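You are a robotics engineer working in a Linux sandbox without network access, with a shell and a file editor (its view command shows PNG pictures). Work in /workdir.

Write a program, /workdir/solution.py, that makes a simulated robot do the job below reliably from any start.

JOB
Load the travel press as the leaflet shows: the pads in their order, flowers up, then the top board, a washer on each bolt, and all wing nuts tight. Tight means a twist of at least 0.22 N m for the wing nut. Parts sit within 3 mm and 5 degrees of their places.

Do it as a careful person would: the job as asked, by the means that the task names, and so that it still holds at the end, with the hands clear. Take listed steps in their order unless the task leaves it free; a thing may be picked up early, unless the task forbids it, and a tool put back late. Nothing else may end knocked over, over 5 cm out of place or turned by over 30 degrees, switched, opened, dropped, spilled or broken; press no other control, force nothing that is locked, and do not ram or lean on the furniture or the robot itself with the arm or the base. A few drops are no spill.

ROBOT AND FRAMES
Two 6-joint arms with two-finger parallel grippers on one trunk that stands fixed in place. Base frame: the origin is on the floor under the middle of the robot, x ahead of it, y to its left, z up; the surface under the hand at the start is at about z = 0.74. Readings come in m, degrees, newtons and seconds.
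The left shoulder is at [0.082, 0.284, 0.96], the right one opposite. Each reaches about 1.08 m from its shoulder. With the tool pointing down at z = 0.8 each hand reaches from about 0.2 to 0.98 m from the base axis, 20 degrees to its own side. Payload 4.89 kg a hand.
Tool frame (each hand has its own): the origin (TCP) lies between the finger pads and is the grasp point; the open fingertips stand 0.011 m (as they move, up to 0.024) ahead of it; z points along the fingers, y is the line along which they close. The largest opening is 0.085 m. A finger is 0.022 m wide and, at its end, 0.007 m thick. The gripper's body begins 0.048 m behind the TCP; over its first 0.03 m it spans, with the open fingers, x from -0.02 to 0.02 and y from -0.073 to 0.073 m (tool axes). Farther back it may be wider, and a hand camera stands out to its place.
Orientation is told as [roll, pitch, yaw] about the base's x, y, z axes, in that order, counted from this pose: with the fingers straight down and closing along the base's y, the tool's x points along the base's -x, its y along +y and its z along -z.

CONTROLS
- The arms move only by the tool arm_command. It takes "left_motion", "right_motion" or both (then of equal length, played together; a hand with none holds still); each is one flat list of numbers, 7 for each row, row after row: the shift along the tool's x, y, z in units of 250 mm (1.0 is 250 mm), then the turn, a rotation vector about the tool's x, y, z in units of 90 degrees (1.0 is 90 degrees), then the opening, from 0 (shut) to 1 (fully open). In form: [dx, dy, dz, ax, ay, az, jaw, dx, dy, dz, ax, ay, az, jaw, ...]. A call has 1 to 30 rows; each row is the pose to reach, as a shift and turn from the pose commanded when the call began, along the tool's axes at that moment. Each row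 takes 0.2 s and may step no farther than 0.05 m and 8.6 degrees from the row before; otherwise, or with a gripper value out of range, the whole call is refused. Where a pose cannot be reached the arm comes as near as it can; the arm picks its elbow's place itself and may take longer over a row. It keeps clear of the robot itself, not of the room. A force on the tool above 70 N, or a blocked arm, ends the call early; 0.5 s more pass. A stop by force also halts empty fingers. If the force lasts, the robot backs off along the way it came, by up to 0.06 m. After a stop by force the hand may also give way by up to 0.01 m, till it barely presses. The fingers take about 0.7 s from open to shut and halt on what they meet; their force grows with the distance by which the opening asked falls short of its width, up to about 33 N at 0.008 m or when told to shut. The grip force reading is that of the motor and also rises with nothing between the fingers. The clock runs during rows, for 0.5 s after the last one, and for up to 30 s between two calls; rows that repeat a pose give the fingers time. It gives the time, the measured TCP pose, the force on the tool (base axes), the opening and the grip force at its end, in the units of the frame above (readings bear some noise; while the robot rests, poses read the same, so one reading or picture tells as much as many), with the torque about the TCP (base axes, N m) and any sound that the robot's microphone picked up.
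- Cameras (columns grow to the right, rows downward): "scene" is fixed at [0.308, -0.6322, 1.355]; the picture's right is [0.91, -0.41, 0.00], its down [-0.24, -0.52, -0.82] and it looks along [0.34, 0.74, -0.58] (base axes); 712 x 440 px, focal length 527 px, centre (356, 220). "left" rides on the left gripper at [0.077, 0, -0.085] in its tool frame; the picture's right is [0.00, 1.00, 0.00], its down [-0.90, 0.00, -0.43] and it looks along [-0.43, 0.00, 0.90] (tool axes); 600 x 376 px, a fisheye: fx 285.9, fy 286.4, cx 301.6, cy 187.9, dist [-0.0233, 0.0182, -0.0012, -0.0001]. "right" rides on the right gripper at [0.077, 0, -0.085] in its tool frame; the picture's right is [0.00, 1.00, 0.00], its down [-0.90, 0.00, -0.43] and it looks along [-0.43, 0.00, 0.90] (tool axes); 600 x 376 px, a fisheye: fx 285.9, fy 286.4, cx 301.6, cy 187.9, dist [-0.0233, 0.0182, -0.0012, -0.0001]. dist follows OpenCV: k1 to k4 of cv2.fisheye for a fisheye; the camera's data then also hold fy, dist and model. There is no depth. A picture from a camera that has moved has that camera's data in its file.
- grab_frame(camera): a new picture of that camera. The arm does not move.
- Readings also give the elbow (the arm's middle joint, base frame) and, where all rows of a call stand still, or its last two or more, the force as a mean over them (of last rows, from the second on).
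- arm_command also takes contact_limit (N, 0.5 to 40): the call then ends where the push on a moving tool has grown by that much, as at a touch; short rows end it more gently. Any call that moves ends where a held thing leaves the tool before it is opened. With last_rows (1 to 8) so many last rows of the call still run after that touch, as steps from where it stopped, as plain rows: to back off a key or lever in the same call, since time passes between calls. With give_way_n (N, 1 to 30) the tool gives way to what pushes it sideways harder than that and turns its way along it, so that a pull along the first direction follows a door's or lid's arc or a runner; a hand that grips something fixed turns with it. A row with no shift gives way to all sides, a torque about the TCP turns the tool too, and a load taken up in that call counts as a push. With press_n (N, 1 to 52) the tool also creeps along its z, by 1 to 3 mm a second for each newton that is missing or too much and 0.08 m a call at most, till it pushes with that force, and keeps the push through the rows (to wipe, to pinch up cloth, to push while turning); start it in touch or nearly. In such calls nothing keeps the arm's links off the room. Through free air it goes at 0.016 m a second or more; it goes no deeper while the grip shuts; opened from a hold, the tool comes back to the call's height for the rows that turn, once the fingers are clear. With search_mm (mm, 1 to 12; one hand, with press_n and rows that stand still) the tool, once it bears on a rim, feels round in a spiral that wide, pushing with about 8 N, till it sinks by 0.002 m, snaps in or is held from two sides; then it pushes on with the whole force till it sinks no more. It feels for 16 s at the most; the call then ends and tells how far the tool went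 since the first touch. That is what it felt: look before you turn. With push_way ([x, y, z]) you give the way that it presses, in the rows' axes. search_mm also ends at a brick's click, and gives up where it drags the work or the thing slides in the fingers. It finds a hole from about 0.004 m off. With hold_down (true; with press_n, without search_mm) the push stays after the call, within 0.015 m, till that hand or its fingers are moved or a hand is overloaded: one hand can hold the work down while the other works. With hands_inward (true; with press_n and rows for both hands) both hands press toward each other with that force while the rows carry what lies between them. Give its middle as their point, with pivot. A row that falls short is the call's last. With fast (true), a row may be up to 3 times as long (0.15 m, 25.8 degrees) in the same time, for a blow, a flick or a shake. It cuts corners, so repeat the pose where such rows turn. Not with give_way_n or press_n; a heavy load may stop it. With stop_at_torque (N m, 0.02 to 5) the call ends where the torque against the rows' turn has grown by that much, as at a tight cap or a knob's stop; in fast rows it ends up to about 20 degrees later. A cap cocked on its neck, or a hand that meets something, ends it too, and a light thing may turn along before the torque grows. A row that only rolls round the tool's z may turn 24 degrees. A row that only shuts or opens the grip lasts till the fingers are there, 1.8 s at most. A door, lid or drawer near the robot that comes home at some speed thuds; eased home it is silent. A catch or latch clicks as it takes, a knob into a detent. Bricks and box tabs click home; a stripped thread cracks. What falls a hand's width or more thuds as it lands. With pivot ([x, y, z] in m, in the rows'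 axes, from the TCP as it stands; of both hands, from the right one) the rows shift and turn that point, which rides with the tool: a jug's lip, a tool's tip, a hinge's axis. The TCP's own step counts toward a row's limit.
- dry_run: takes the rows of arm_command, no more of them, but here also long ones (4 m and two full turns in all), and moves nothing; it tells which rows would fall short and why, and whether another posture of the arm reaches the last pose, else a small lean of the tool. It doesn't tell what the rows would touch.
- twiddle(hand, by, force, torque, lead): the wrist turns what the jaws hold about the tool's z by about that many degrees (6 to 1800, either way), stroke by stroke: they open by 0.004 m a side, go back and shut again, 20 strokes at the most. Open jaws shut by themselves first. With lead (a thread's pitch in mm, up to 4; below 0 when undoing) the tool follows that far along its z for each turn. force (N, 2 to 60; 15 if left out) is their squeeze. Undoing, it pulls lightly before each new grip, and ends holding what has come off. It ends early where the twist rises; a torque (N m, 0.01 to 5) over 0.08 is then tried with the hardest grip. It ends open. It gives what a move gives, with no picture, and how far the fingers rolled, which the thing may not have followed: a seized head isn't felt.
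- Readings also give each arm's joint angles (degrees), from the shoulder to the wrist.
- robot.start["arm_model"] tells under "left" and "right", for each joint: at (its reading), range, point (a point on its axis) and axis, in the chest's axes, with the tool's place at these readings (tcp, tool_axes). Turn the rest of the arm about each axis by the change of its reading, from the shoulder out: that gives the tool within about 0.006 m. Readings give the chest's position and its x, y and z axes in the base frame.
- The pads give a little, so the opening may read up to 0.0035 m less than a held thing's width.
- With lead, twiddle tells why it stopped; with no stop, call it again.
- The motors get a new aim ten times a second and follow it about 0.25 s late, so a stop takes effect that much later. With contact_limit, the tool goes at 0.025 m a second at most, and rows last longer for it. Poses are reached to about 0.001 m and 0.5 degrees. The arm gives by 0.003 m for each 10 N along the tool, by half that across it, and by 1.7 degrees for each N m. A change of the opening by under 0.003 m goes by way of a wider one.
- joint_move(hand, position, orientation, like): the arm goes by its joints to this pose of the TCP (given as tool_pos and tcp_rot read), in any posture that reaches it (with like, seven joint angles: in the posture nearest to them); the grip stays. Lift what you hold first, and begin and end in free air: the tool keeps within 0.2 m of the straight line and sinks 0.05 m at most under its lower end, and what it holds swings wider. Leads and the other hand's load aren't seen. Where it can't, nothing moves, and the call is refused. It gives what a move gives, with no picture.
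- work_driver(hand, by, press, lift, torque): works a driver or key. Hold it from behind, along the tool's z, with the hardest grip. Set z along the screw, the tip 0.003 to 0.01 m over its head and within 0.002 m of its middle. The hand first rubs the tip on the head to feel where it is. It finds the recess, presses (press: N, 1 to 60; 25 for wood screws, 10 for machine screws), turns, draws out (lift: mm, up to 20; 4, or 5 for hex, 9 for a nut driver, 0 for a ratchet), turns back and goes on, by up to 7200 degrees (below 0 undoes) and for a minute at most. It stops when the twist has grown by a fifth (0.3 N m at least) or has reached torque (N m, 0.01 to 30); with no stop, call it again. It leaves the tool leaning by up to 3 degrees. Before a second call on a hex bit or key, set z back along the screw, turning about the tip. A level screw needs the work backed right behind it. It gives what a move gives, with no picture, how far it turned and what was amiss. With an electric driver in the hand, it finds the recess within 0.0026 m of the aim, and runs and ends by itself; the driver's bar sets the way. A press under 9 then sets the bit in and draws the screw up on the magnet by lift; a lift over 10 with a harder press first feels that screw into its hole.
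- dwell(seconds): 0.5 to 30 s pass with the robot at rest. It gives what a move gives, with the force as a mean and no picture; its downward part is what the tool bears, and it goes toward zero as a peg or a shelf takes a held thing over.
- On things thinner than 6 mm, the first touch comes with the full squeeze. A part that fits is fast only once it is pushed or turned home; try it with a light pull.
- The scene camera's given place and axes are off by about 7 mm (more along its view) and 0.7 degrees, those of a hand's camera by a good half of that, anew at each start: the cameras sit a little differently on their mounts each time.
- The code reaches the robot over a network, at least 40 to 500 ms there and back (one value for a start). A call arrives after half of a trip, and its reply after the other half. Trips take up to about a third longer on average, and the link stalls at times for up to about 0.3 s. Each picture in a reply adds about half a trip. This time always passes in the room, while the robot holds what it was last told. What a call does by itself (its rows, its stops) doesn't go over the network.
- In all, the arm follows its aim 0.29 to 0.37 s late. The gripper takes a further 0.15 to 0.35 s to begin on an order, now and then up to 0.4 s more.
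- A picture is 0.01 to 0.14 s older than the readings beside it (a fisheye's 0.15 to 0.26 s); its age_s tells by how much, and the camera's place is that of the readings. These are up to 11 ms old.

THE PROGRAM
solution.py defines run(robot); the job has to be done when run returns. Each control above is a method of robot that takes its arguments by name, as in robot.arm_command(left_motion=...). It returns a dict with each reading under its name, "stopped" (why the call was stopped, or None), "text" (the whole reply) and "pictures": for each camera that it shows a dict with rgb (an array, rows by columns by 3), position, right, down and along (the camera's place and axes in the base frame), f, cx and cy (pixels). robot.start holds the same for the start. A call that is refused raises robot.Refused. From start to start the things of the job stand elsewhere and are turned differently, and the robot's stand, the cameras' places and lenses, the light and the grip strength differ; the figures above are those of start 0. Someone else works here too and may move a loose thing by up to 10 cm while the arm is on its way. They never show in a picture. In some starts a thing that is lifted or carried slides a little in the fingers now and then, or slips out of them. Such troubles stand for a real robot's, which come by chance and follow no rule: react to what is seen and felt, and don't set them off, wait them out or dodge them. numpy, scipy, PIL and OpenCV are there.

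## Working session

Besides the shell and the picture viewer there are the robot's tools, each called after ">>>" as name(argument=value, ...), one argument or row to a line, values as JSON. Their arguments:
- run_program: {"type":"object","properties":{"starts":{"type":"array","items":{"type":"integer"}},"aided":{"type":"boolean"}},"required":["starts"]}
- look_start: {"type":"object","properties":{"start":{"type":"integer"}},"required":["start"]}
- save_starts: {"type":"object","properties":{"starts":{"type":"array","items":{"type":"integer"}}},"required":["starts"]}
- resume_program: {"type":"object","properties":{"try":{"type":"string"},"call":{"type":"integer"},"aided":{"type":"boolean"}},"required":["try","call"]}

Start 0 reads:
time_s: 0.0
left_tool_pos: [0.5645, 0.3673, 1.0534]
left_tcp_rot: [0.0, 0.0, 0.0]
left_force: [-0.4, -0.5, 0.7]
left_ft_torque: [0.03, 0.03, 0.02]
left_opening: 0.0852
left_gripper_force: 0.2
left_joint angles: [-9.3, 1.0, 0.0, 102.2, 103.2, 90.0, -9.3]
left_elbow: [0.0681, 0.4129, 1.3832]
right_tool_pos: [0.5476, -0.12, 1.0732]
right_tcp_rot: [0.0, 0.0, 0.0]
right_force: [-0.3, 0.3, 0.2]
right_ft_torque: [0.0, -0.01, -0.01]
right_opening: 0.0851
right_gripper_force: 0.1
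right_joint angles: [18.1, 9.5, 0.0, 89.9, 99.4, 90.0, 18.1]
right_elbow: [0.1259, -0.3929, 1.3799]
chest position: [0.0001, -0.0, 0.96]
chest axes: [[1.0, 0.0, 0.0], [0.0, 1.0, 0.0], [0.0, 0.0, 1.0]]
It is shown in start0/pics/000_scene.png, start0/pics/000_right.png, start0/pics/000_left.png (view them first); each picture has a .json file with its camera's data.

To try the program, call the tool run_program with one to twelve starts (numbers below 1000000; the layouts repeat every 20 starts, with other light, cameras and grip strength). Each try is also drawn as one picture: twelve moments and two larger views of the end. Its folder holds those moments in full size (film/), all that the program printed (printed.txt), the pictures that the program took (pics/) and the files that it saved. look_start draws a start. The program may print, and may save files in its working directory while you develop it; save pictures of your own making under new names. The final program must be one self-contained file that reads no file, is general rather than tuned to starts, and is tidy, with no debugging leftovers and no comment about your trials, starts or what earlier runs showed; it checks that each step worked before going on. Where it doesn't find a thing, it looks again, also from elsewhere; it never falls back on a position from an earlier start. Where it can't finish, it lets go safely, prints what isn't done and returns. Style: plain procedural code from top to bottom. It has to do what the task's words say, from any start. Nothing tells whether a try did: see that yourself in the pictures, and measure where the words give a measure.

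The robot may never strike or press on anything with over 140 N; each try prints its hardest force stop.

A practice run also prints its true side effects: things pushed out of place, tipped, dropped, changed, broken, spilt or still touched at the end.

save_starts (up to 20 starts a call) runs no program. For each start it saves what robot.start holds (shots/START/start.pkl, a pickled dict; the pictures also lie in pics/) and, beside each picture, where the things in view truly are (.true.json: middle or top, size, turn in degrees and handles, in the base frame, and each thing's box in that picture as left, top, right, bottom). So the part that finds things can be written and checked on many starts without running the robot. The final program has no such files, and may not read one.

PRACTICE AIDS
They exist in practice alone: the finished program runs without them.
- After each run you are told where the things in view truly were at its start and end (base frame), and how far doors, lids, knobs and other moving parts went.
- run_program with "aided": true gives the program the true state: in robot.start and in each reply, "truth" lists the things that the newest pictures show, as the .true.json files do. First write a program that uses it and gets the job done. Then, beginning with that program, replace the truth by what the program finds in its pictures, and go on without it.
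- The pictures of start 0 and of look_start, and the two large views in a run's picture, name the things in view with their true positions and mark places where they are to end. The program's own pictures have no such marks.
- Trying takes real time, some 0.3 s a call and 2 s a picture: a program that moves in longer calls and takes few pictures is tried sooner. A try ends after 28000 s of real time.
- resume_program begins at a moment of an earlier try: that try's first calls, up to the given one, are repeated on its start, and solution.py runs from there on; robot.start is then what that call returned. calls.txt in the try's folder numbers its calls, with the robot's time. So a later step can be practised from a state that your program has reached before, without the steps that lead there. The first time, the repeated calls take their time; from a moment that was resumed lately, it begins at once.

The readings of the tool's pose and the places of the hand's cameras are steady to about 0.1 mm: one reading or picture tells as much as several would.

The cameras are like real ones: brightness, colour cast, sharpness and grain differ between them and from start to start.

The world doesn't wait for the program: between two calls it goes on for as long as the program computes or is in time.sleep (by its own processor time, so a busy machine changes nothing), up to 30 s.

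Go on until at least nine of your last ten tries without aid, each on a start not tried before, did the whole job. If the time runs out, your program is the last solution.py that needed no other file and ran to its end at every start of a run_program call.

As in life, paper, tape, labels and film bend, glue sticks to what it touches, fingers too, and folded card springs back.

```bash
cd /workdir; ls -laR . | head -50; cat start0/pics/*.json; nproc; free -g; python3 -c "import cv2, scipy, numpy; print(cv2.__version__, scipy.__version__, numpy.__version__)"
```

```text
.:
total 16
drwxr-xr-x  4 agent agent 4096 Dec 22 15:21 .
drwxr-xr-x 22 root  root  4096 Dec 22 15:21 ..
drwxr-xr-x  2 agent agent 4096 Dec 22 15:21 pics
drwxr-xr-x  3 agent agent 4096 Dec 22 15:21 start0

./pics:
total 8
drwxr-xr-x 2 agent agent 4096 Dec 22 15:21 .
drwxr-xr-x 4 agent agent 4096 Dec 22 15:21 ..

./start0:
total 12
drwxr-xr-x 3 agent agent 4096 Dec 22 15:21 .
drwxr-xr-x 4 agent agent 4096 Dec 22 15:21 ..
drwxr-xr-x 2 agent agent 4096 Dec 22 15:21 pics

./start0/pics:
total 1108
drwxr-xr-x 2 agent agent   4096 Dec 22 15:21 .
drwxr-xr-x 3 agent agent   4096 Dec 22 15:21 ..
-rw-r--r-- 1 agent agent    268 Jan  1  1970 000_left.json
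-rw-r--r-- 1 agent agent 323812 Jan  1  1970 000_left.png
-rw-r--r-- 1 agent agent    274 Jan  1  1970 000_right.json
-rw-r--r-- 1 agent agent 311590 Jan  1  1970 000_right.png
-rw-r--r-- 1 agent agent    195 Jan  1  1970 000_scene.json
-rw-r--r-- 1 agent agent 468346 Jan  1  1970 000_scene.png
{"position": [0.489, 0.3673, 1.1376], "right": [0.0008, 1.0, 0.0009], "down": [0.9028, -0.0011, 0.43], "along": [0.43, 0.0005, -0.9028], "f": 285.9, "cx": 301.6, "cy": 187.9, "fy": 286.4, "dist": [-0.0233, 0.0182, -0.0012, -0.0001], "model": "fisheye", "age_s": 0.246}{"position": [0.4704, -0.1191, 1.1589], "right": [0.0009, 1.0, 0.0008], "down": [0.9027, -0.0012, 0.4302], "along": [0.4302, 0.0004, -0.9027], "f": 285.9, "cx": 301.6, "cy": 187.9, "fy": 286.4, "dist": [-0.0233, 0.0182, -0.0012, -0.0001], "model": "fisheye", "age_s": 0.221}{"position": [0.308, -0.6322, 1.355], "right": [0.911, -0.4123, 0.0], "down": [-0.2374, -0.5244, -0.8177], "along": [0.3372, 0.745, -0.5756], "f": 526.8, "cx": 356.0, "cy": 220.0, "age_s": 0.128}2
               total        used        free      shared  buff/cache   available
Mem:               3           0           3           0           0           3
Swap:              0           0           0
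4.12.0 1.16.1 2.3.5
```

View /workdir/start0/pics/000_scene.png

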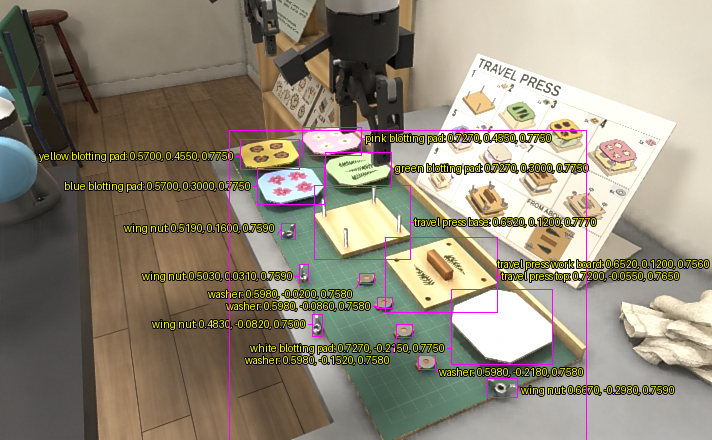

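View /workdir/start0/pics/000_right.png

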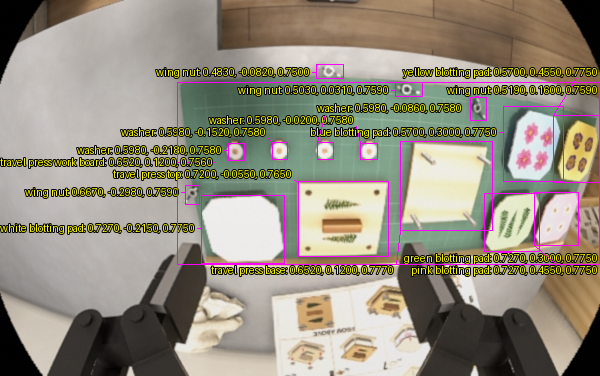

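View /workdir/start0/pics/000_left.png

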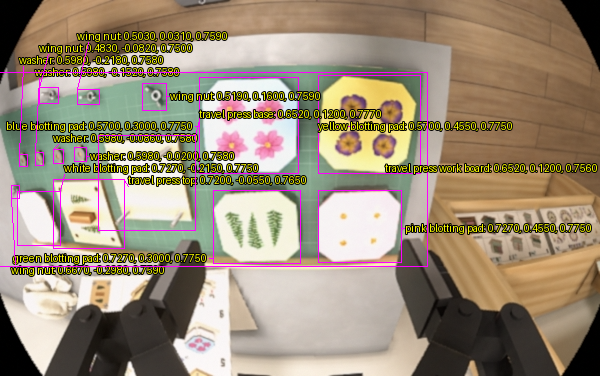

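>>> save_starts(
  starts=[0,1,2,3,4,5,6,7,8,9,10,11,12,13,14,15,16,17,18,19],
)

```text
shots/0: start.pkl, pics/000_scene.true.json, pics/000_right.true.json, pics/000_left.true.json
shots/1: start.pkl, pics/000_scene.true.json, pics/000_right.true.json, pics/000_left.true.json
shots/2: start.pkl, pics/000_scene.true.json, pics/000_right.true.json, pics/000_left.true.json
shots/3: start.pkl, pics/000_scene.true.json, pics/000_right.true.json, pics/000_left.true.json
shots/4: start.pkl, pics/000_scene.true.json, pics/000_right.true.json, pics/000_left.true.json
shots/5: start.pkl, pics/000_scene.true.json, pics/000_right.true.json, pics/000_left.true.json
shots/6: start.pkl, pics/000_scene.true.json, pics/000_right.true.json, pics/000_left.true.json
shots/7: start.pkl, pics/000_scene.true.json, pics/000_right.true.json, pics/000_left.true.json
shots/8: start.pkl, pics/000_scene.true.json, pics/000_right.true.json, pics/000_left.true.json
shots/9: start.pkl, pics/000_scene.true.json, pics/000_right.true.json, pics/000_left.true.json
shots/10: start.pkl, pics/000_scene.true.json, pics/000_right.true.json, pics/000_left.true.json
shots/11: start.pkl, pics/000_scene.true.json, pics/000_right.true.json, pics/000_left.true.json
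shots/12: start.pkl, pics/000_scene.true.json, pics/000_right.true.json, pics/000_left.true.json
shots/13: start.pkl, pics/000_scene.true.json, pics/000_right.true.json, pics/000_left.true.json
shots/14: start.pkl, pics/000_scene.true.json, pics/000_right.true.json, pics/000_left.true.json
shots/15: start.pkl, pics/000_scene.true.json, pics/000_right.true.json, pics/000_left.true.json
shots/16: start.pkl, pics/000_scene.true.json, pics/000_right.true.json, pics/000_left.true.json
shots/17: start.pkl, pics/000_scene.true.json, pics/000_right.true.json, pics/000_left.true.json
shots/18: start.pkl, pics/000_scene.true.json, pics/000_right.true.json, pics/000_left.true.json
shots/19: start.pkl, pics/000_scene.true.json, pics/000_right.true.json, pics/000_left.true.json
```

```bash
cd /workdir; ls shots/0/pics; cat shots/0/pics/000_scene.true.json; echo; python3 -c "
import pickle
d=pickle.load(open('shots/0/start.pkl','rb'))
for k,v in d.items():
    if k=='pictures':
        for c,p in v.items(): print(c,{a:(b if a!='rgb' else b.shape) for a,b in p.items()})
    else: print(k,v)
"
```

```text
000_left.json
000_left.png
000_left.true.json
000_right.json
000_right.png
000_right.true.json
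000_scene.json
000_scene.png
000_scene.true.json
{"time_s": 0.0, "things": [{"name": "green blotting pad", "centre": [0.727, 0.3, 0.775], "size": [0.124, 0.124, 0.004], "yaw": -87.0, "tilt": 0, "foot_top_z": [0.773, 0.777], "box": [325, 152, 391, 187]}, {"name": "yellow blotting pad", "centre": [0.57, 0.455, 0.775], "size": [0.124, 0.124, 0.004], "yaw": -94.0, "tilt": 0, "foot_top_z": [0.773, 0.777], "box": [240, 139, 299, 169]}, {"name": "pink blotting pad", "centre": [0.727, 0.455, 0.775], "size": [0.124, 0.124, 0.004], "yaw": -88.0, "tilt": 0, "foot_top_z": [0.773, 0.777], "box": [302, 127, 361, 155]}, {"name": "blue blotting pad", "centre": [0.57, 0.3, 0.775], "size": [0.124, 0.124, 0.004], "yaw": -92.0, "tilt": 0, "foot_top_z": [0.773, 0.777], "box": [257, 167, 324, 204]}, {"name": "white blotting pad", "centre": [0.727, -0.215, 0.775], "size": [0.124, 0.124, 0.004], "yaw": -86.0, "tilt": 0, "foot_top_z": [0.773, 0.777], "box": [451, 289, 552, 364]}, {"name": "travel press top", "centre": [0.72, -0.055, 0.765], "size": [0.14, 0.14, 0.032], "yaw": -90.0, "tilt": 0, "foot_top_z": [0.749, 0.781], "box": [385, 237, 497, 312]}, {"name": "washer", "centre": [0.598, -0.02, 0.758], "size": [0.024, 0.024, 0.002], "yaw": -90.0, "tilt": 0, "foot_top_z": [0.757, 0.759], "box": [359, 273, 374, 283]}, {"name": "washer", "centre": [0.598, -0.086, 0.758], "size": [0.024, 0.024, 0.002], "yaw": -90.0, "tilt": 0, "foot_top_z": [0.757, 0.759], "box": [377, 297, 392, 308]}, {"name": "washer", "centre": [0.598, -0.152, 0.758], "size": [0.024, 0.024, 0.002], "yaw": -90.0, "tilt": 0, "foot_top_z": [0.757, 0.759], "box": [396, 324, 412, 337]}, {"name": "washer", "centre": [0.598, -0.218, 0.758], "size": [0.024, 0.024, 0.002], "yaw": -90.0, "tilt": 0, "foot_top_z": [0.757, 0.759], "box": [418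, 355, 435, 369]}, {"name": "wing nut", "centre": [0.519, 0.16, 0.759], "size": [0.039, 0.016, 0.02], "yaw": 35.0, "tilt": 0, "foot_top_z": [0.749, 0.769], "box": [281, 223, 295, 239]}, {"name": "wing nut", "centre": [0.667, -0.298, 0.759], "size": [0.039, 0.016, 0.02], "yaw": 136.0, "tilt": 0, "foot_top_z": [0.749, 0.77], "box": [487, 378, 517, 397]}, {"name": "wing nut", "centre": [0.483, -0.082, 0.75], "size": [0.039, 0.016, 0.02], "yaw": -114.0, "tilt": 0, "foot_top_z": [0.74, 0.76], "box": [312, 314, 322, 336]}, {"name": "wing nut", "centre": [0.503, 0.031, 0.759], "size": [0.039, 0.016, 0.02], "yaw": -100.0, "tilt": 0, "foot_top_z": [0.749, 0.769], "box": [299, 264, 308, 283]}, {"name": "travel press work board", "centre": [0.652, 0.12, 0.756], "size": [0.84, 0.32, 0.033], "yaw": -90.0, "tilt": 0, "foot_top_z": [0.74, 0.773], "box": [229, 130, 586, 440]}, {"name": "travel press base", "centre": [0.652, 0.12, 0.777], "size": [0.14, 0.14, 0.056], "yaw": -90.0, "tilt": 0, "foot_top_z": [0.749, 0.805], "box": [314, 185, 410, 259]}]}
stopped None
text time_s: 0.0
left_tool_pos: [0.5645, 0.3673, 1.0534]
left_tcp_rot: [0.0, 0.0, 0.0]
left_force: [-0.4, -0.5, 0.7]
left_ft_torque: [0.03, 0.03, 0.02]
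left_opening: 0.0852
left_gripper_force: 0.2
left_joint angles: [-9.3, 1.0, 0.0, 102.2, 103.2, 90.0, -9.3]
left_elbow: [0.0681, 0.4129, 1.3832]
right_tool_pos: [0.5476, -0.12, 1.0732]
right_tcp_rot: [0.0, 0.0, 0.0]
right_force: [-0.3, 0.3, 0.2]
right_ft_torque: [0.0, -0.01, -0.01]
right_opening: 0.0851
right_gripper_force: 0.1
right_joint angles: [18.1, 9.5, 0.0, 89.9, 99.4, 90.0, 18.1]
right_elbow: [0.1259, -0.3929, 1.3799]
chest position: [0.0001, -0.0, 0.96]
chest axes: [[1.0, 0.0, 0.0], [0.0, 1.0, 0.0], [0.0, 0.0, 1.0]]
time_s 0.0
left_tool_pos [0.5645, 0.3673, 1.0534]
left_tcp_rot [0.0, 0.0, 0.0]
left_force [-0.4, -0.5, 0.7]
left_ft_torque [0.03, 0.03, 0.02]
left_opening 0.0852
left_gripper_force 0.2
left_joint angles [-9.3, 1.0, 0.0, 102.2, 103.2, 90.0, -9.3]
left_elbow [0.0681, 0.4129, 1.3832]
right_tool_pos [0.5476, -0.12, 1.0732]
right_tcp_rot [0.0, 0.0, 0.0]
right_force [-0.3, 0.3, 0.2]
right_ft_torque [0.0, -0.01, -0.01]
right_opening 0.0851
right_gripper_force 0.1
right_joint angles [18.1, 9.5, 0.0, 89.9, 99.4, 90.0, 18.1]
right_elbow [0.1259, -0.3929, 1.3799]
chest position [0.0001, -0.0, 0.96]
chest axes [[1.0, 0.0, 0.0], [0.0, 1.0, 0.0], [0.0, 0.0, 1.0]]
scene {'position': array([ 0.308 , -0.6322,  1.355 ]), 'right': array([ 0.911 , -0.4123,  0.    ]), 'down': array([-0.2374, -0.5244, -0.8177]), 'along': array([ 0.3372,  0.745 , -0.5756]), 'f': 526.8, 'cx': 356.0, 'cy': 220.0, 'age_s': 0.128, 'rgb': (440, 712, 3)}
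right {'position': array([ 0.4704, -0.1191,  1.1589]), 'right': array([9.e-04, 1.e+00, 8.e-04]), 'down': array([ 0.9027, -0.0012,  0.4302]), 'along': array([ 4.302e-01,  4.000e-04, -9.027e-01]), 'f': 285.9, 'cx': 301.6, 'cy': 187.9, 'fy': 286.4, 'dist': array([-0.0233,  0.0182, -0.0012, -0.0001]), 'model': 'fisheye', 'age_s': 0.221, 'rgb': (376, 600, 3)}
left {'position': array([0.489 , 0.3673, 1.1376]), 'right': array([8.e-04, 1.e+00, 9.e-04]), 'down': array([ 0.9028, -0.0011,  0.43  ]), 'along': array([ 4.300e-01,  5.000e-04, -9.028e-01]), 'f': 285.9, 'cx': 301.6, 'cy': 187.9, 'fy': 286.4, 'dist': array([-0.0233,  0.0182, -0.0012, -0.0001]), 'model': 'fisheye', 'age_s': 0.246, 'rgb': (376, 600, 3)}
arm_model {'left': {'at': [-9.34, 1.04, 0.0, 102.16, 103.21, 90.0, -9.34], 'range': [[-170.0, 170.0], [-95.0, 112.0], [0.0, 0.0], [2.0, 164.0], [-66.0, 273.0], [-170.0, 170.0], [-175.0, 175.0]], 'point': [[0.06, 0.42, 0.0], [0.0824, 0.2838, 0.0], [0.0824, 0.2838, 0.0], [0.0688, 0.4143, 0.4249], [0.4453, 0.4763, 0.3354], [0.466, 0.351, 0.3354], [0.5646, 0.3672, 0.2354]], 'axis': [[0.0, 0.0, -1.0], [-0.1623, 0.9867, 0.0], [0.0, 0.0, 0.0], [-0.1623, 0.9867, 0.0], [0.1623, -0.9867, 0.0], [0.9867, 0.1623, 0.0], [0.0, 0.0, 1.0]], 'slides': [False, False, False, False, False, False, False], 'tcp': [0.5646, 0.3672, 0.0933], 'tool_axes': [[-1.0, 0.0, 0.0], [0.0, 1.0, 0.0], [0.0, 0.0, -1.0]]}, 'right': {'at': [18.07, 9.45, 0.0, 89.93, 99.4, 90.0, 18.07], 'range': [[-170.0, 170.0], [-95.0, 112.0], [0.0, 0.0], [2.0, 164.0], [-66.0, 273.0], [-170.0, 170.0], [-175.0, 175.0]], 'point': [[0.06, -0.42, 0.0], [0.0172, -0.2888, 0.0], [0.0172, -0.2888, 0.0], [0.1242, -0.3917, 0.4192], [0.4918, -0.2717, 0.3553], [0.4524, -0.151, 0.3553], [0.5475, -0.1199, 0.2554]], 'axis': [[0.0, 0.0, 1.0], [-0.3103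, 0.9507, 0.0], [0.0, 0.0, 0.0], [-0.3103, 0.9507, 0.0], [0.3103, -0.9507, 0.0], [-0.9507, -0.3103, -0.0003], [0.0003, 0.0, -1.0]], 'slides': [False, False, False, False, False, False, False], 'tcp': [0.5476, -0.1199, 0.1133], 'tool_axes': [[-1.0, -0.0001, -0.0003], [-0.0001, 1.0, 0.0], [0.0003, 0.0, -1.0]]}}
```

```bash
cd /workdir; mkdir -p v; cat > mont.py <<'E'
import pickle,numpy as np,cv2
def L(s): return pickle.load(open(f'shots/{s}/start.pkl','rb'))
for g in range(5):
    ims=[L(s)['pictures']['scene']['rgb'] for s in range(g*4,g*4+4)]
    m=np.vstack([np.hstack(ims[:2]),np.hstack(ims[2:])])
    cv2.imwrite(f'v/scene{g}.png',m[...,::-1])
im=L(0)['pictures']['scene']['rgb']
cv2.imwrite('v/a.png',cv2.resize(im[40:300,400:690,::-1],None,fx=4,fy=4,interpolation=cv2.INTER_CUBIC))
E
python3 mont.py
```

```text
(no output)
```

View /workdir/v/a.png

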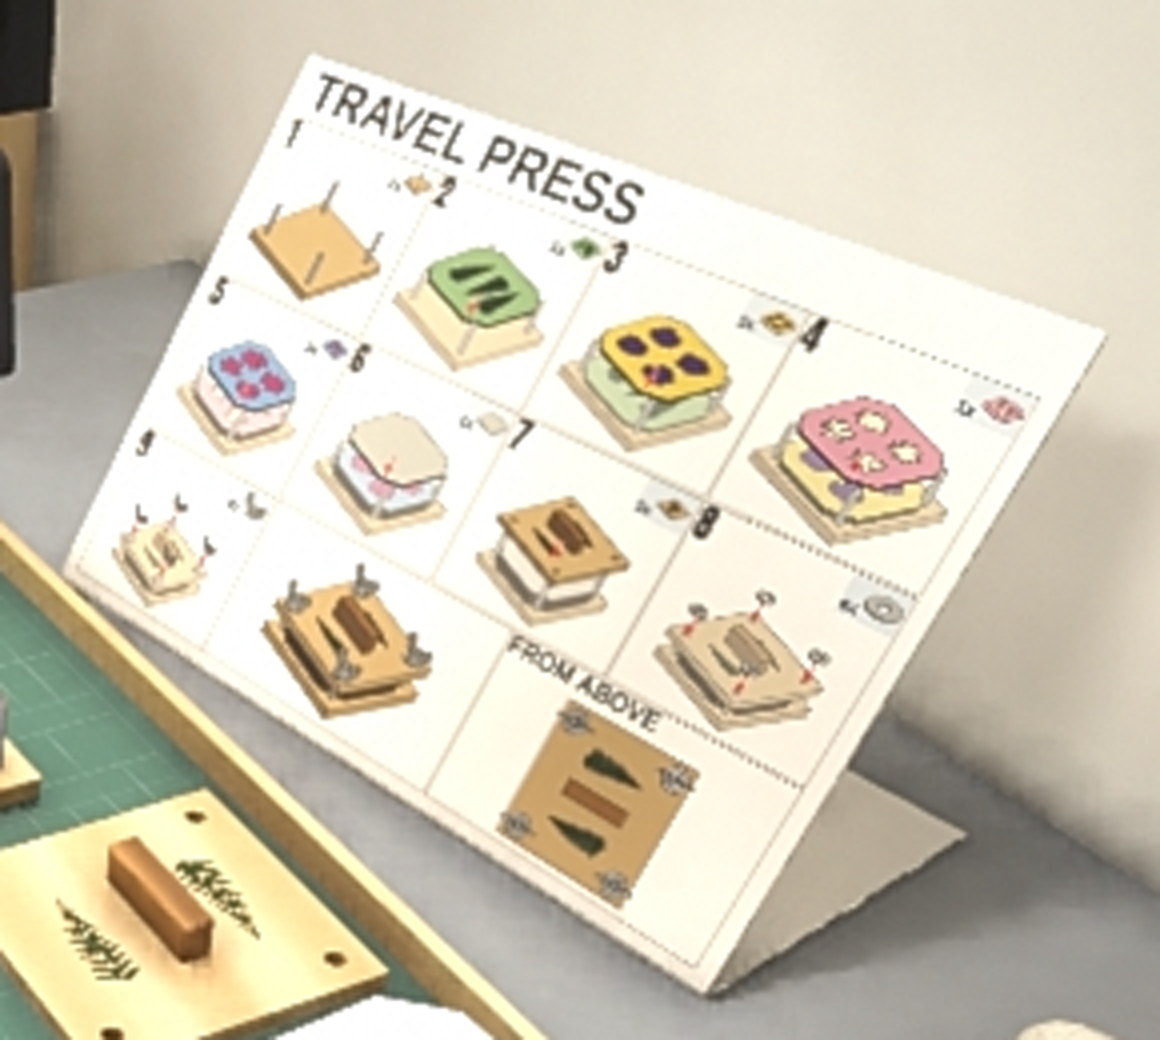

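View /workdir/v/scene0.png

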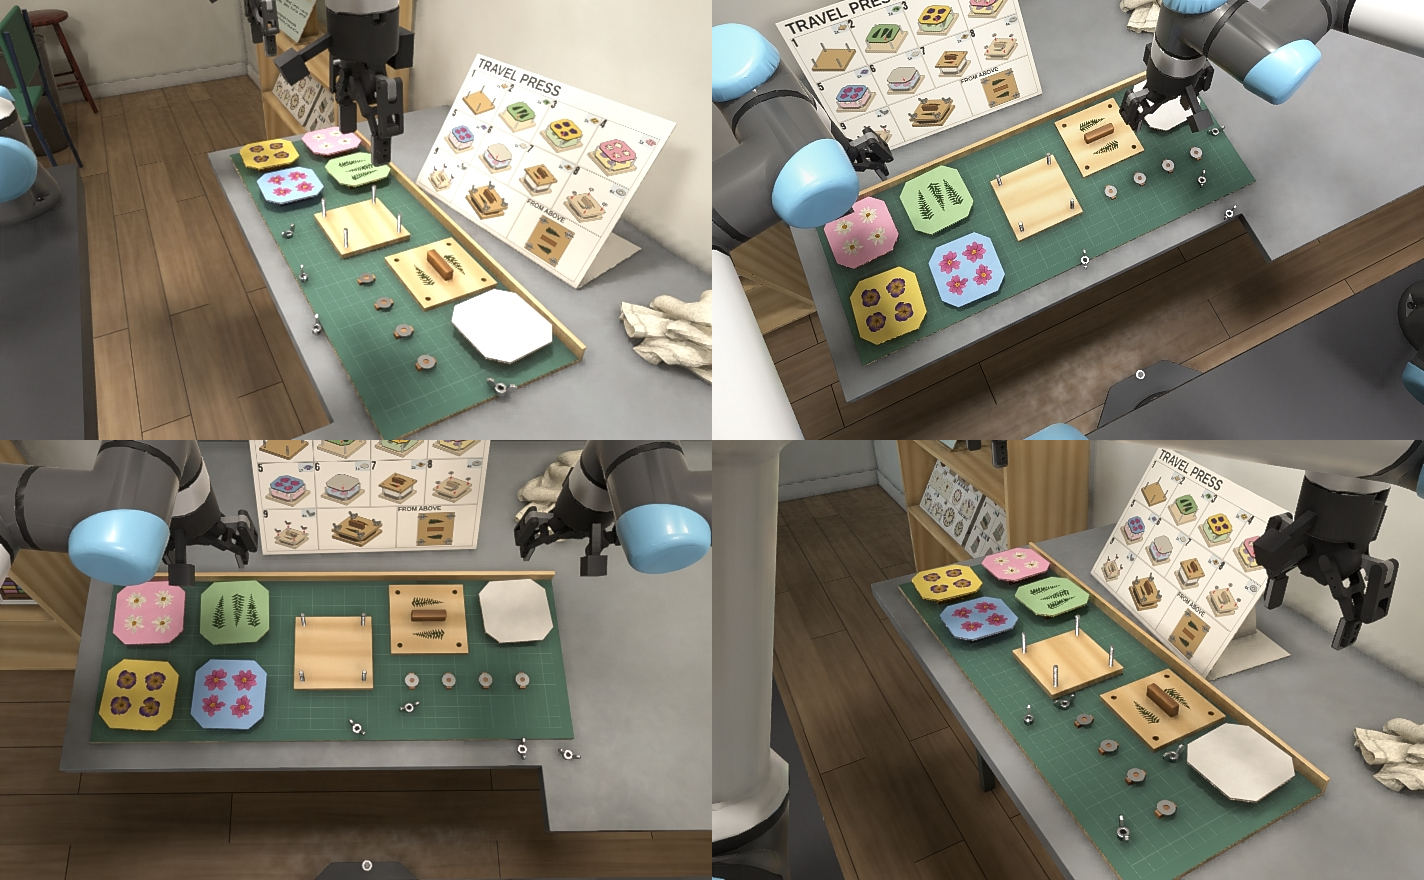

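View /workdir/v/scene1.png

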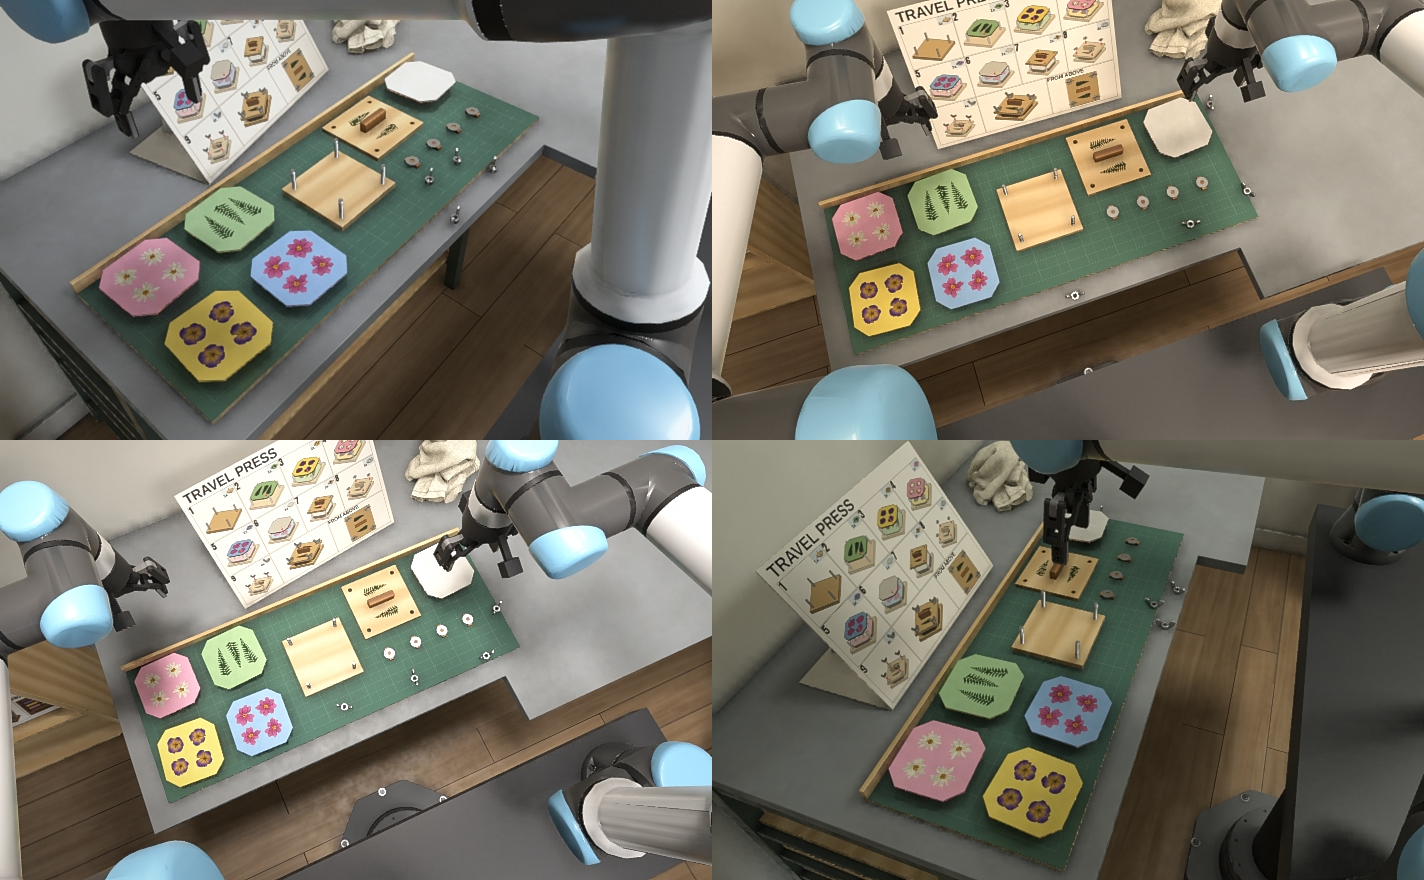

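View /workdir/v/scene2.png

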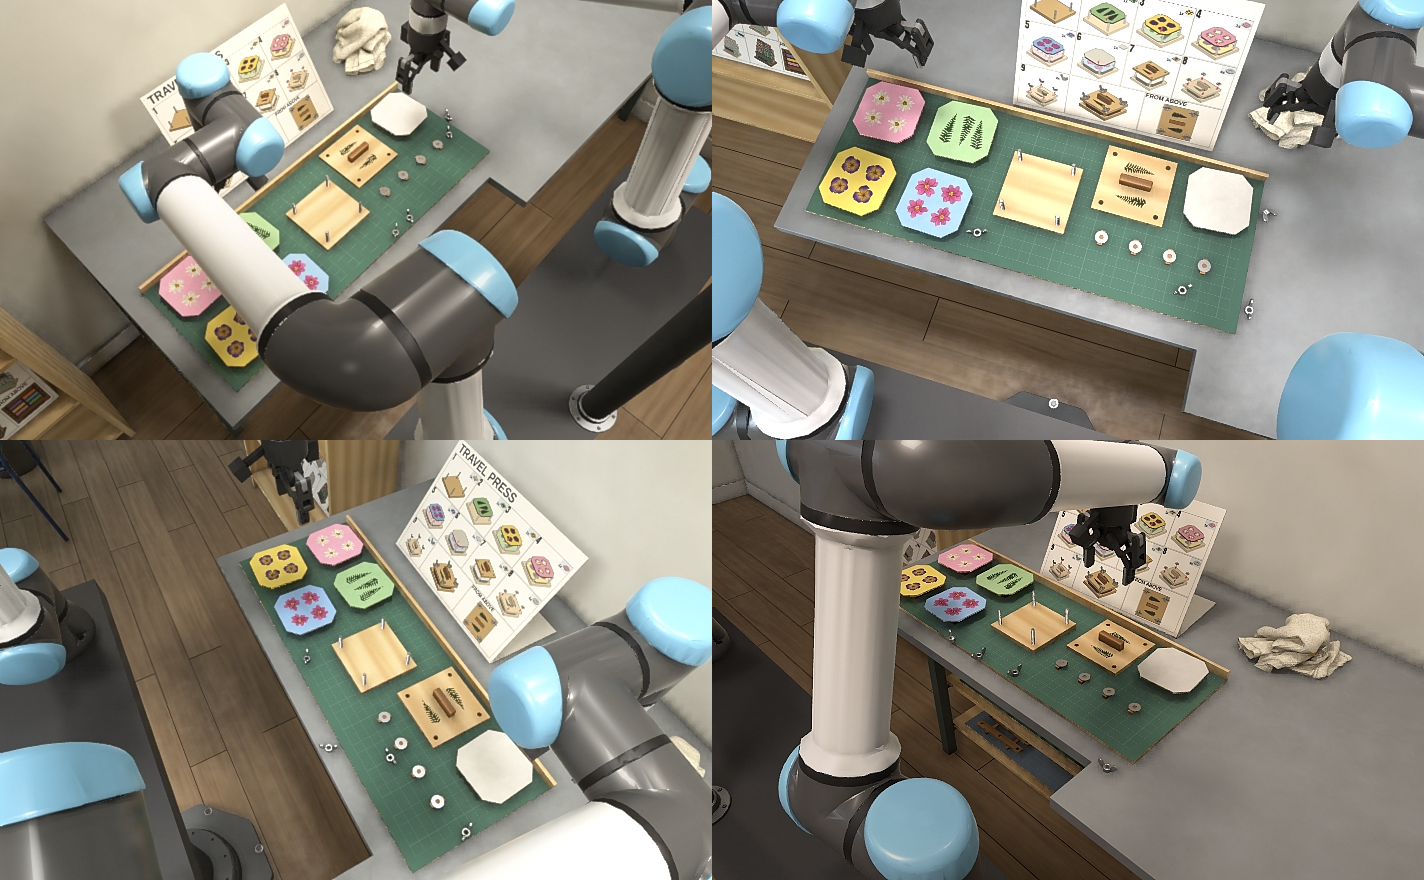

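View /workdir/v/scene3.png

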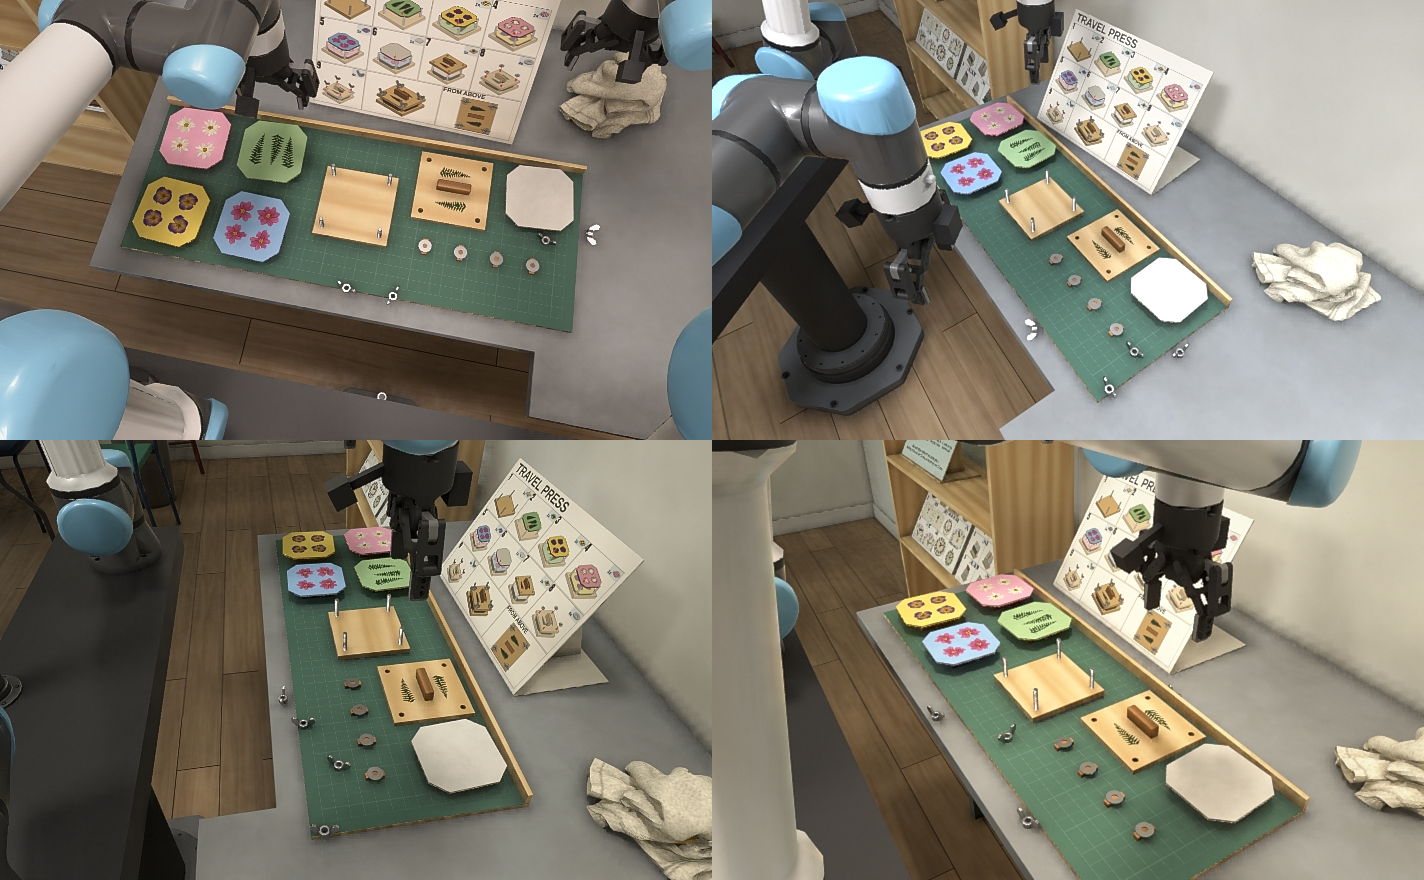

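View /workdir/v/scene4.png

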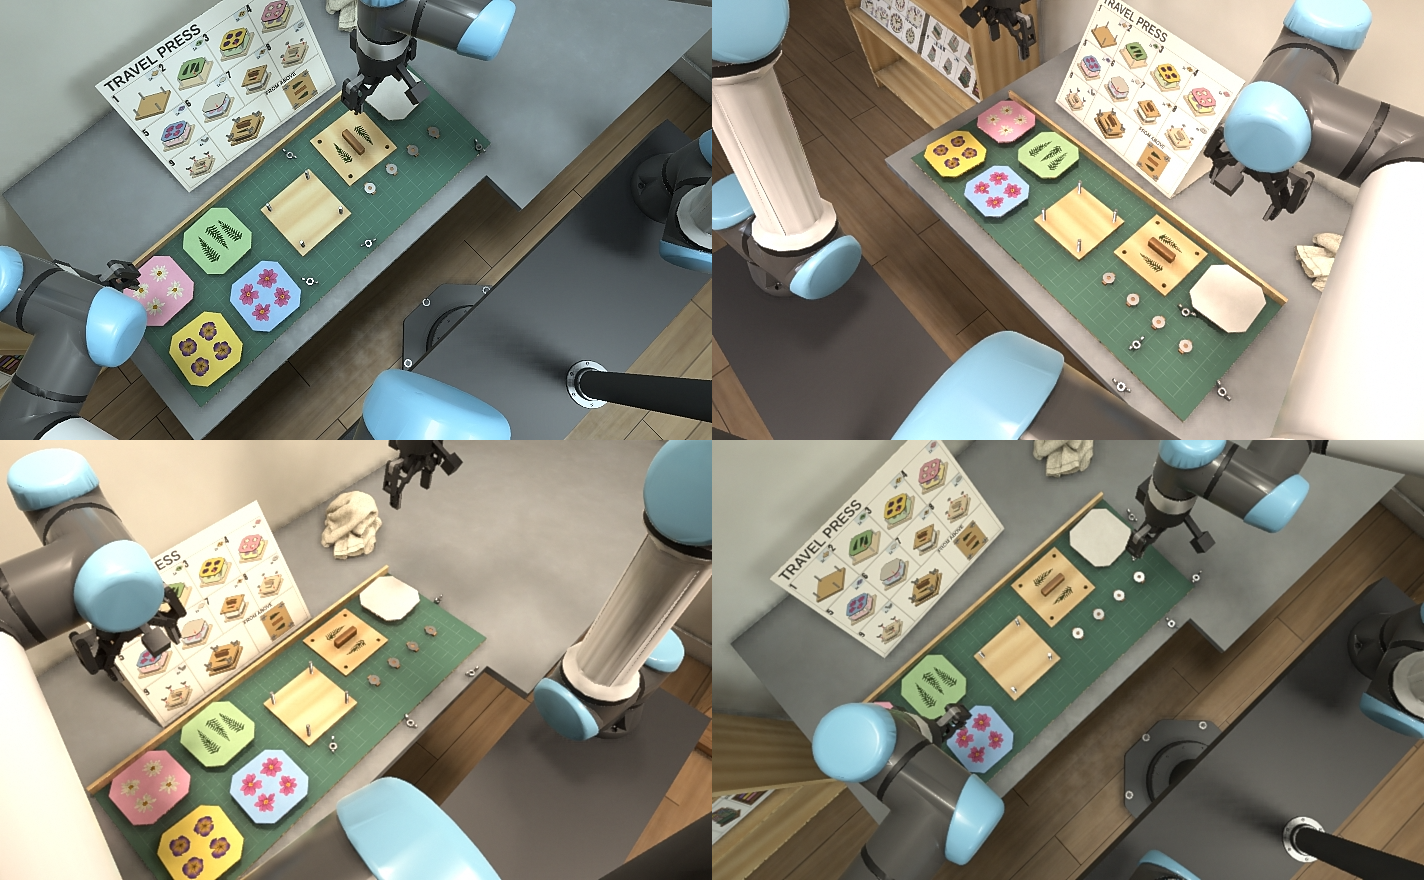

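```bash
cd /workdir; cat > tr.py <<'E'
import json,pickle,numpy as np
def truth(s):
    out=[]
    for c in ['scene','left','right']:
        for t in json.load(open(f'shots/{s}/pics/000_{c}.true.json'))['things']:
            if not any(o['name']==t['name'] and o['centre']==t['centre'] for o in out): out.append(t)
    return out
if __name__=='__main__':
  for s in range(20):
    T=truth(s); d=pickle.load(open(f'shots/{s}/start.pkl','rb'))
    b=[t for t in T if t['name']=='travel press base'][0]
    w=[t for t in T if t['name']=='travel press work board'][0]
    a=np.radians(b['yaw']+90); R=np.array([[np.cos(a),np.sin(a)],[-np.sin(a),np.cos(a)]])
    print(s,'base',b['centre'],b['yaw'],'wb',w['centre'],w['yaw'],'L',d['left_tool_pos'],d['left_tcp_rot'],'R',d['right_tool_pos'],d['right_tcp_rot'],d['chest position'])
    print('   ',' '.join(f"{t['name'].split()[0 if 'press' not in t['name'] else -1][:4]}{(R@(np.array(t['centre'][:2])-b['centre'][:2])*1000).round().astype(int).tolist()}z{t['centre'][2]*1000:.0f},{t['yaw']-b['yaw']:.0f}{'T%d'%t['tilt'] if t['tilt'] else ''}".replace(' ','') for t in T if t not in (b,w)))
E
python3 tr.py
```

```text
0 base [0.652, 0.12, 0.777] -90.0 wb [0.652, 0.12, 0.756] -90.0 L [0.5645, 0.3673, 1.0534] [0.0, 0.0, 0.0] R [0.5476, -0.12, 1.0732] [0.0, 0.0, 0.0] [0.0001, -0.0, 0.96]
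    gree[75,180]z775,3 yell[-82,335]z775,-4 pink[75,335]z775,2 blue[-82,180]z775,-2 whit[75,-335]z775,4 top[68,-175]z765,0 wash[-54,-140]z758,0 wash[-54,-206]z758,0 wash[-54,-272]z758,0 wash[-54,-338]z758,0 wing[-133,40]z759,125 wing[15,-418]z759,226 wing[-169,-202]z750,-24 wing[-149,-89]z759,-10
1 base [0.602, 0.12, 0.777] -90.0 wb [0.602, 0.12, 0.756] -90.0 L [0.6129, 0.3838, 1.0597] [0.0, 0.0, 0.0] R [0.5525, -0.095, 0.9951] [0.0, 0.0, 0.0] [0.0001, 0.0, 0.9601]
    gree[75,180]z775,3 yell[-82,335]z775,-4 pink[75,335]z775,2 blue[-82,180]z775,-2 whit[75,-335]z775,4 top[68,-175]z765,0 wash[-54,-140]z758,0 wash[-54,-206]z758,0 wash[-54,-272]z758,0 wash[-54,-338]z758,0 wing[-196,-334]z750,22 wing[-112,-318]z759,51 wing[-159,-30]z759,68 wing[-28,-400]z759,173
2 base [0.552, 0.07, 0.777] -90.0 wb [0.552, 0.07, 0.756] -90.0 L [0.5645, 0.2324, 1.069] [0.0, 0.0, 0.0] R [0.5986, -0.2597, 1.0265] [0.0, 0.0, 0.0] [0.0, -0.0, 0.9599]
    gree[75,180]z775,3 yell[-82,335]z775,-4 pink[75,335]z775,2 blue[-82,180]z775,-2 whit[75,-335]z775,4 top[68,-175]z765,0 wash[-54,-140]z758,0 wash[-54,-206]z758,0 wash[-54,-272]z758,0 wash[-54,-338]z758,0 wing[-178,-327]z750,265 wing[-104,-133]z759,19 wing[-188,-405]z750,-22 wing[-141,-41]z759,-45
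3 base [0.602, 0.02, 0.777] -90.0 wb [0.602, 0.02, 0.756] -90.0 L [0.5387, 0.1554, 1.0902] [0.0, 0.0, 0.1] R [0.6704, -0.3574, 1.0338] [-0.2, -0.1, 0.1] [0.0002, 0.0001, 0.9601]
    gree[75,180]z775,3 yell[-82,335]z775,-4 pink[75,335]z775,2 blue[-82,180]z775,-2 whit[75,-335]z775,4 top[68,-175]z765,0 wash[-54,-140]z758,0 wash[-54,-206]z758,0 wash[-54,-272]z758,0 wash[-54,-338]z758,0 wing[15,-268]z759,-86 wing[-124,-340]z759,-23 wing[-60,-92]z759,90 wing[-125,-93]z759,-30
4 base [0.602, 0.17, 0.777] -90.0 wb [0.602, 0.17, 0.756] -90.0 L [0.6446, 0.4285, 1.0457] [0.0, 0.0, 0.0] R [0.5432, -0.1385, 1.0106] [0.0, 0.0, 0.0] [0.0001, -0.0, 0.9602]
    gree[75,180]z775,3 yell[-82,335]z775,-4 pink[75,335]z775,2 blue[-82,180]z775,-2 whit[75,-335]z775,4 top[68,-175]z765,0 wash[-54,-140]z758,0 wash[-54,-206]z758,0 wash[-54,-272]z758,0 wash[-54,-338]z758,0 wing[-171,-231]z750,27 wing[-189,-80]z750,195 wing[-106,-121]z759,205 wing[-113,-198]z759,222
5 base [0.502, 0.02, 0.777] -90.0 wb [0.502, 0.02, 0.756] -90.0 L [0.602, 0.2147, 1.0135] [0.0, 0.0, 0.0] R [0.5291, -0.3209, 0.9913] [0.0, 0.0, 0.0] [0.0003, -0.0001, 0.9599]
    gree[75,180]z775,3 yell[-82,335]z775,-4 pink[75,335]z775,2 blue[-82,180]z775,-2 whit[75,-335]z775,4 top[68,-175]z765,0 wash[-54,-140]z758,0 wash[-54,-206]z758,0 wash[-54,-272]z758,0 wash[-54,-338]z758,0 wing[-102,-419]z759,110 wing[-130,-279]z759,-13 wing[117,-437]z750,254 wing[-190,-10]z750,-7
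6 base [0.552, 0.02, 0.777] -90.0 wb [0.552, 0.02, 0.756] -90.0 L [0.7075, 0.2878, 1.0124] [0.0, 0.0, 0.0] R [0.5385, -0.2791, 1.0309] [0.0, 0.0, 0.0] [0.0003, 0.0001, 0.9598]
    gree[75,180]z775,3 yell[-82,335]z775,-4 pink[75,335]z775,2 blue[-82,180]z775,-2 whit[75,-335]z775,4 top[68,-175]z765,0 wash[-54,-140]z758,0 wash[-54,-206]z758,0 wash[-54,-272]z758,0 wash[-54,-338]z758,0 wing[-58,-411]z759,32 wing[-124,1]z759,-33 wing[-129,-167]z759,260 wing[-148,-336]z759,2
7 base [0.602, 0.02, 0.777] -90.0 wb [0.602, 0.02, 0.756] -90.0 L [0.5499, 0.1086, 1.0455] [0.0, 0.0, 0.0] R [0.6273, -0.3518, 1.091] [0.0, 0.0, 0.0] [-0.0001, 0.0, 0.96]
    gree[75,180]z775,3 yell[-82,335]z775,-4 pink[75,335]z775,2 blue[-82,180]z775,-2 whit[75,-335]z775,4 top[68,-175]z765,0 wash[-54,-140]z758,0 wash[-54,-206]z758,0 wash[-54,-272]z758,0 wash[-54,-338]z758,0 wing[-151,-143]z759,96 wing[-185,-101]z750,-81 wing[54,-437]z750,181 wing[-185,-215]z750,60
8 base [0.602, 0.02, 0.777] -90.0 wb [0.602, 0.02, 0.756] -90.0 L [0.6282, 0.2138, 1.046] [0.0, 0.0, 0.0] R [0.5849, -0.2645, 1.004] [0.0, 0.0, 0.0] [0.0001, 0.0, 0.9599]
    gree[75,180]z775,3 yell[-82,335]z775,-4 pink[75,335]z775,2 blue[-82,180]z775,-2 whit[75,-335]z775,4 top[68,-175]z765,0 wash[-54,-140]z758,0 wash[-54,-206]z758,0 wash[-54,-272]z758,0 wash[-54,-338]z758,0 wing[-145,-125]z759,60 wing[-148,-73]z759,217 wing[-10,-435]z750,59 wing[-54,-384]z759,233Traceback (most recent call last):
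  File "/workdir/tr.py", line 11, in <module>
    b=[t for t in T if t['name']=='travel press base'][0]
      ~~~~~~~~~~~~~~~~~~~~~~~~~~~~~~~~~~~~~~~~~~~~~~~~^^^
IndexError: list index out of range
```

```bash
cd /workdir; python3 - <<'E'
from tr import *
for s in range(20):
    T=truth(s); d=pickle.load(open(f'shots/{s}/start.pkl','rb'))
    if s==9: print([(t['name'],t['centre'],t['size']) for t in T])
    b=[t for t in T if 'base' in t['name'] or 'work board' in t['name']][0]
    print(s,b['centre'][:2],b['yaw'],len(T),' '.join(f"{t['name'][:4]}{((np.array(t['centre'][:2])-b['centre'][:2])*1000).round().astype(int).tolist()}z{t['centre'][2]*1000:.0f},{t['yaw']:.0f}{'T%d'%t['tilt'] if t['tilt'] else ''}".replace(' ','') for t in T if 'wing' in t['name'] or 'green' in t['name']))
E
```

```text
0 [0.652, 0.12] -90.0 16 gree[75,180]z775,-87 wing[-133,40]z759,35 wing[15,-418]z759,136 wing[-169,-202]z750,-114 wing[-149,-89]z759,-100
1 [0.602, 0.12] -90.0 16 gree[75,180]z775,-87 wing[-196,-334]z750,-68 wing[-112,-318]z759,-39 wing[-159,-30]z759,-22 wing[-28,-400]z759,83
2 [0.552, 0.07] -90.0 16 gree[75,180]z775,-87 wing[-178,-327]z750,175 wing[-104,-133]z759,-71 wing[-188,-405]z750,-112 wing[-141,-41]z759,-135
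3 [0.602, 0.02] -90.0 16 gree[75,180]z775,-87 wing[15,-268]z759,-176 wing[-124,-340]z759,-113 wing[-60,-92]z759,0 wing[-125,-93]z759,-120
4 [0.602, 0.17] -90.0 16 gree[75,180]z775,-87 wing[-171,-231]z750,-63 wing[-189,-80]z750,105 wing[-106,-121]z759,115 wing[-113,-198]z759,132
5 [0.502, 0.02] -90.0 16 gree[75,180]z775,-87 wing[-102,-419]z759,20 wing[-130,-279]z759,-103 wing[117,-437]z750,164 wing[-190,-10]z750,-97
6 [0.552, 0.02] -90.0 16 gree[75,180]z775,-87 wing[-58,-411]z759,-58 wing[-124,1]z759,-123 wing[-129,-167]z759,170 wing[-148,-336]z759,-88
7 [0.602, 0.02] -90.0 16 gree[75,180]z775,-87 wing[-151,-143]z759,6 wing[-185,-101]z750,-171 wing[54,-437]z750,91 wing[-185,-215]z750,-30
8 [0.602, 0.02] -90.0 16 gree[75,180]z775,-87 wing[-145,-125]z759,-30 wing[-148,-73]z759,127 wing[-10,-435]z750,-31 wing[-54,-384]z759,143Traceback (most recent call last):
  File "<stdin>", line 4, in <module>
KeyError: 'size'
```

>>> look_start(
  start=2,
)

```text
time_s: 0.0
left_tool_pos: [0.5645, 0.2324, 1.069]
left_tcp_rot: [0.0, 0.0, 0.0]
left_force: [0.5, 0.5, -0.6]
left_ft_torque: [0.01, 0.04, 0.01]
left_opening: 0.0852
left_gripper_force: 0.0
left_joint angles: [6.0, 4.9, 0.0, 95.8, 100.7, 90.0, 6.0]
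left_elbow: [0.0974, 0.4058, 1.3827]
right_tool_pos: [0.5986, -0.2597, 1.0265]
right_tcp_rot: [0.0, 0.0, 0.0]
right_force: [-0.3, 0.1, -0.4]
right_ft_torque: [-0.01, 0.03, 0.03]
right_opening: 0.0854
right_gripper_force: 0.0
right_joint angles: [2.8, 9.4, 0.0, 97.0, 106.4, 90.0, 2.8]
right_elbow: [0.1295, -0.4119, 1.3783]
chest position: [0.0, -0.0, 0.9599]
chest axes: [[1.0, 0.0, 0.0], [0.0, 1.0, 0.0], [0.0, 0.0, 1.0]]
pictures: runs/002_start2/pics/000_scene.png, runs/002_start2/pics/000_right.png, runs/002_start2/pics/000_left.png
```

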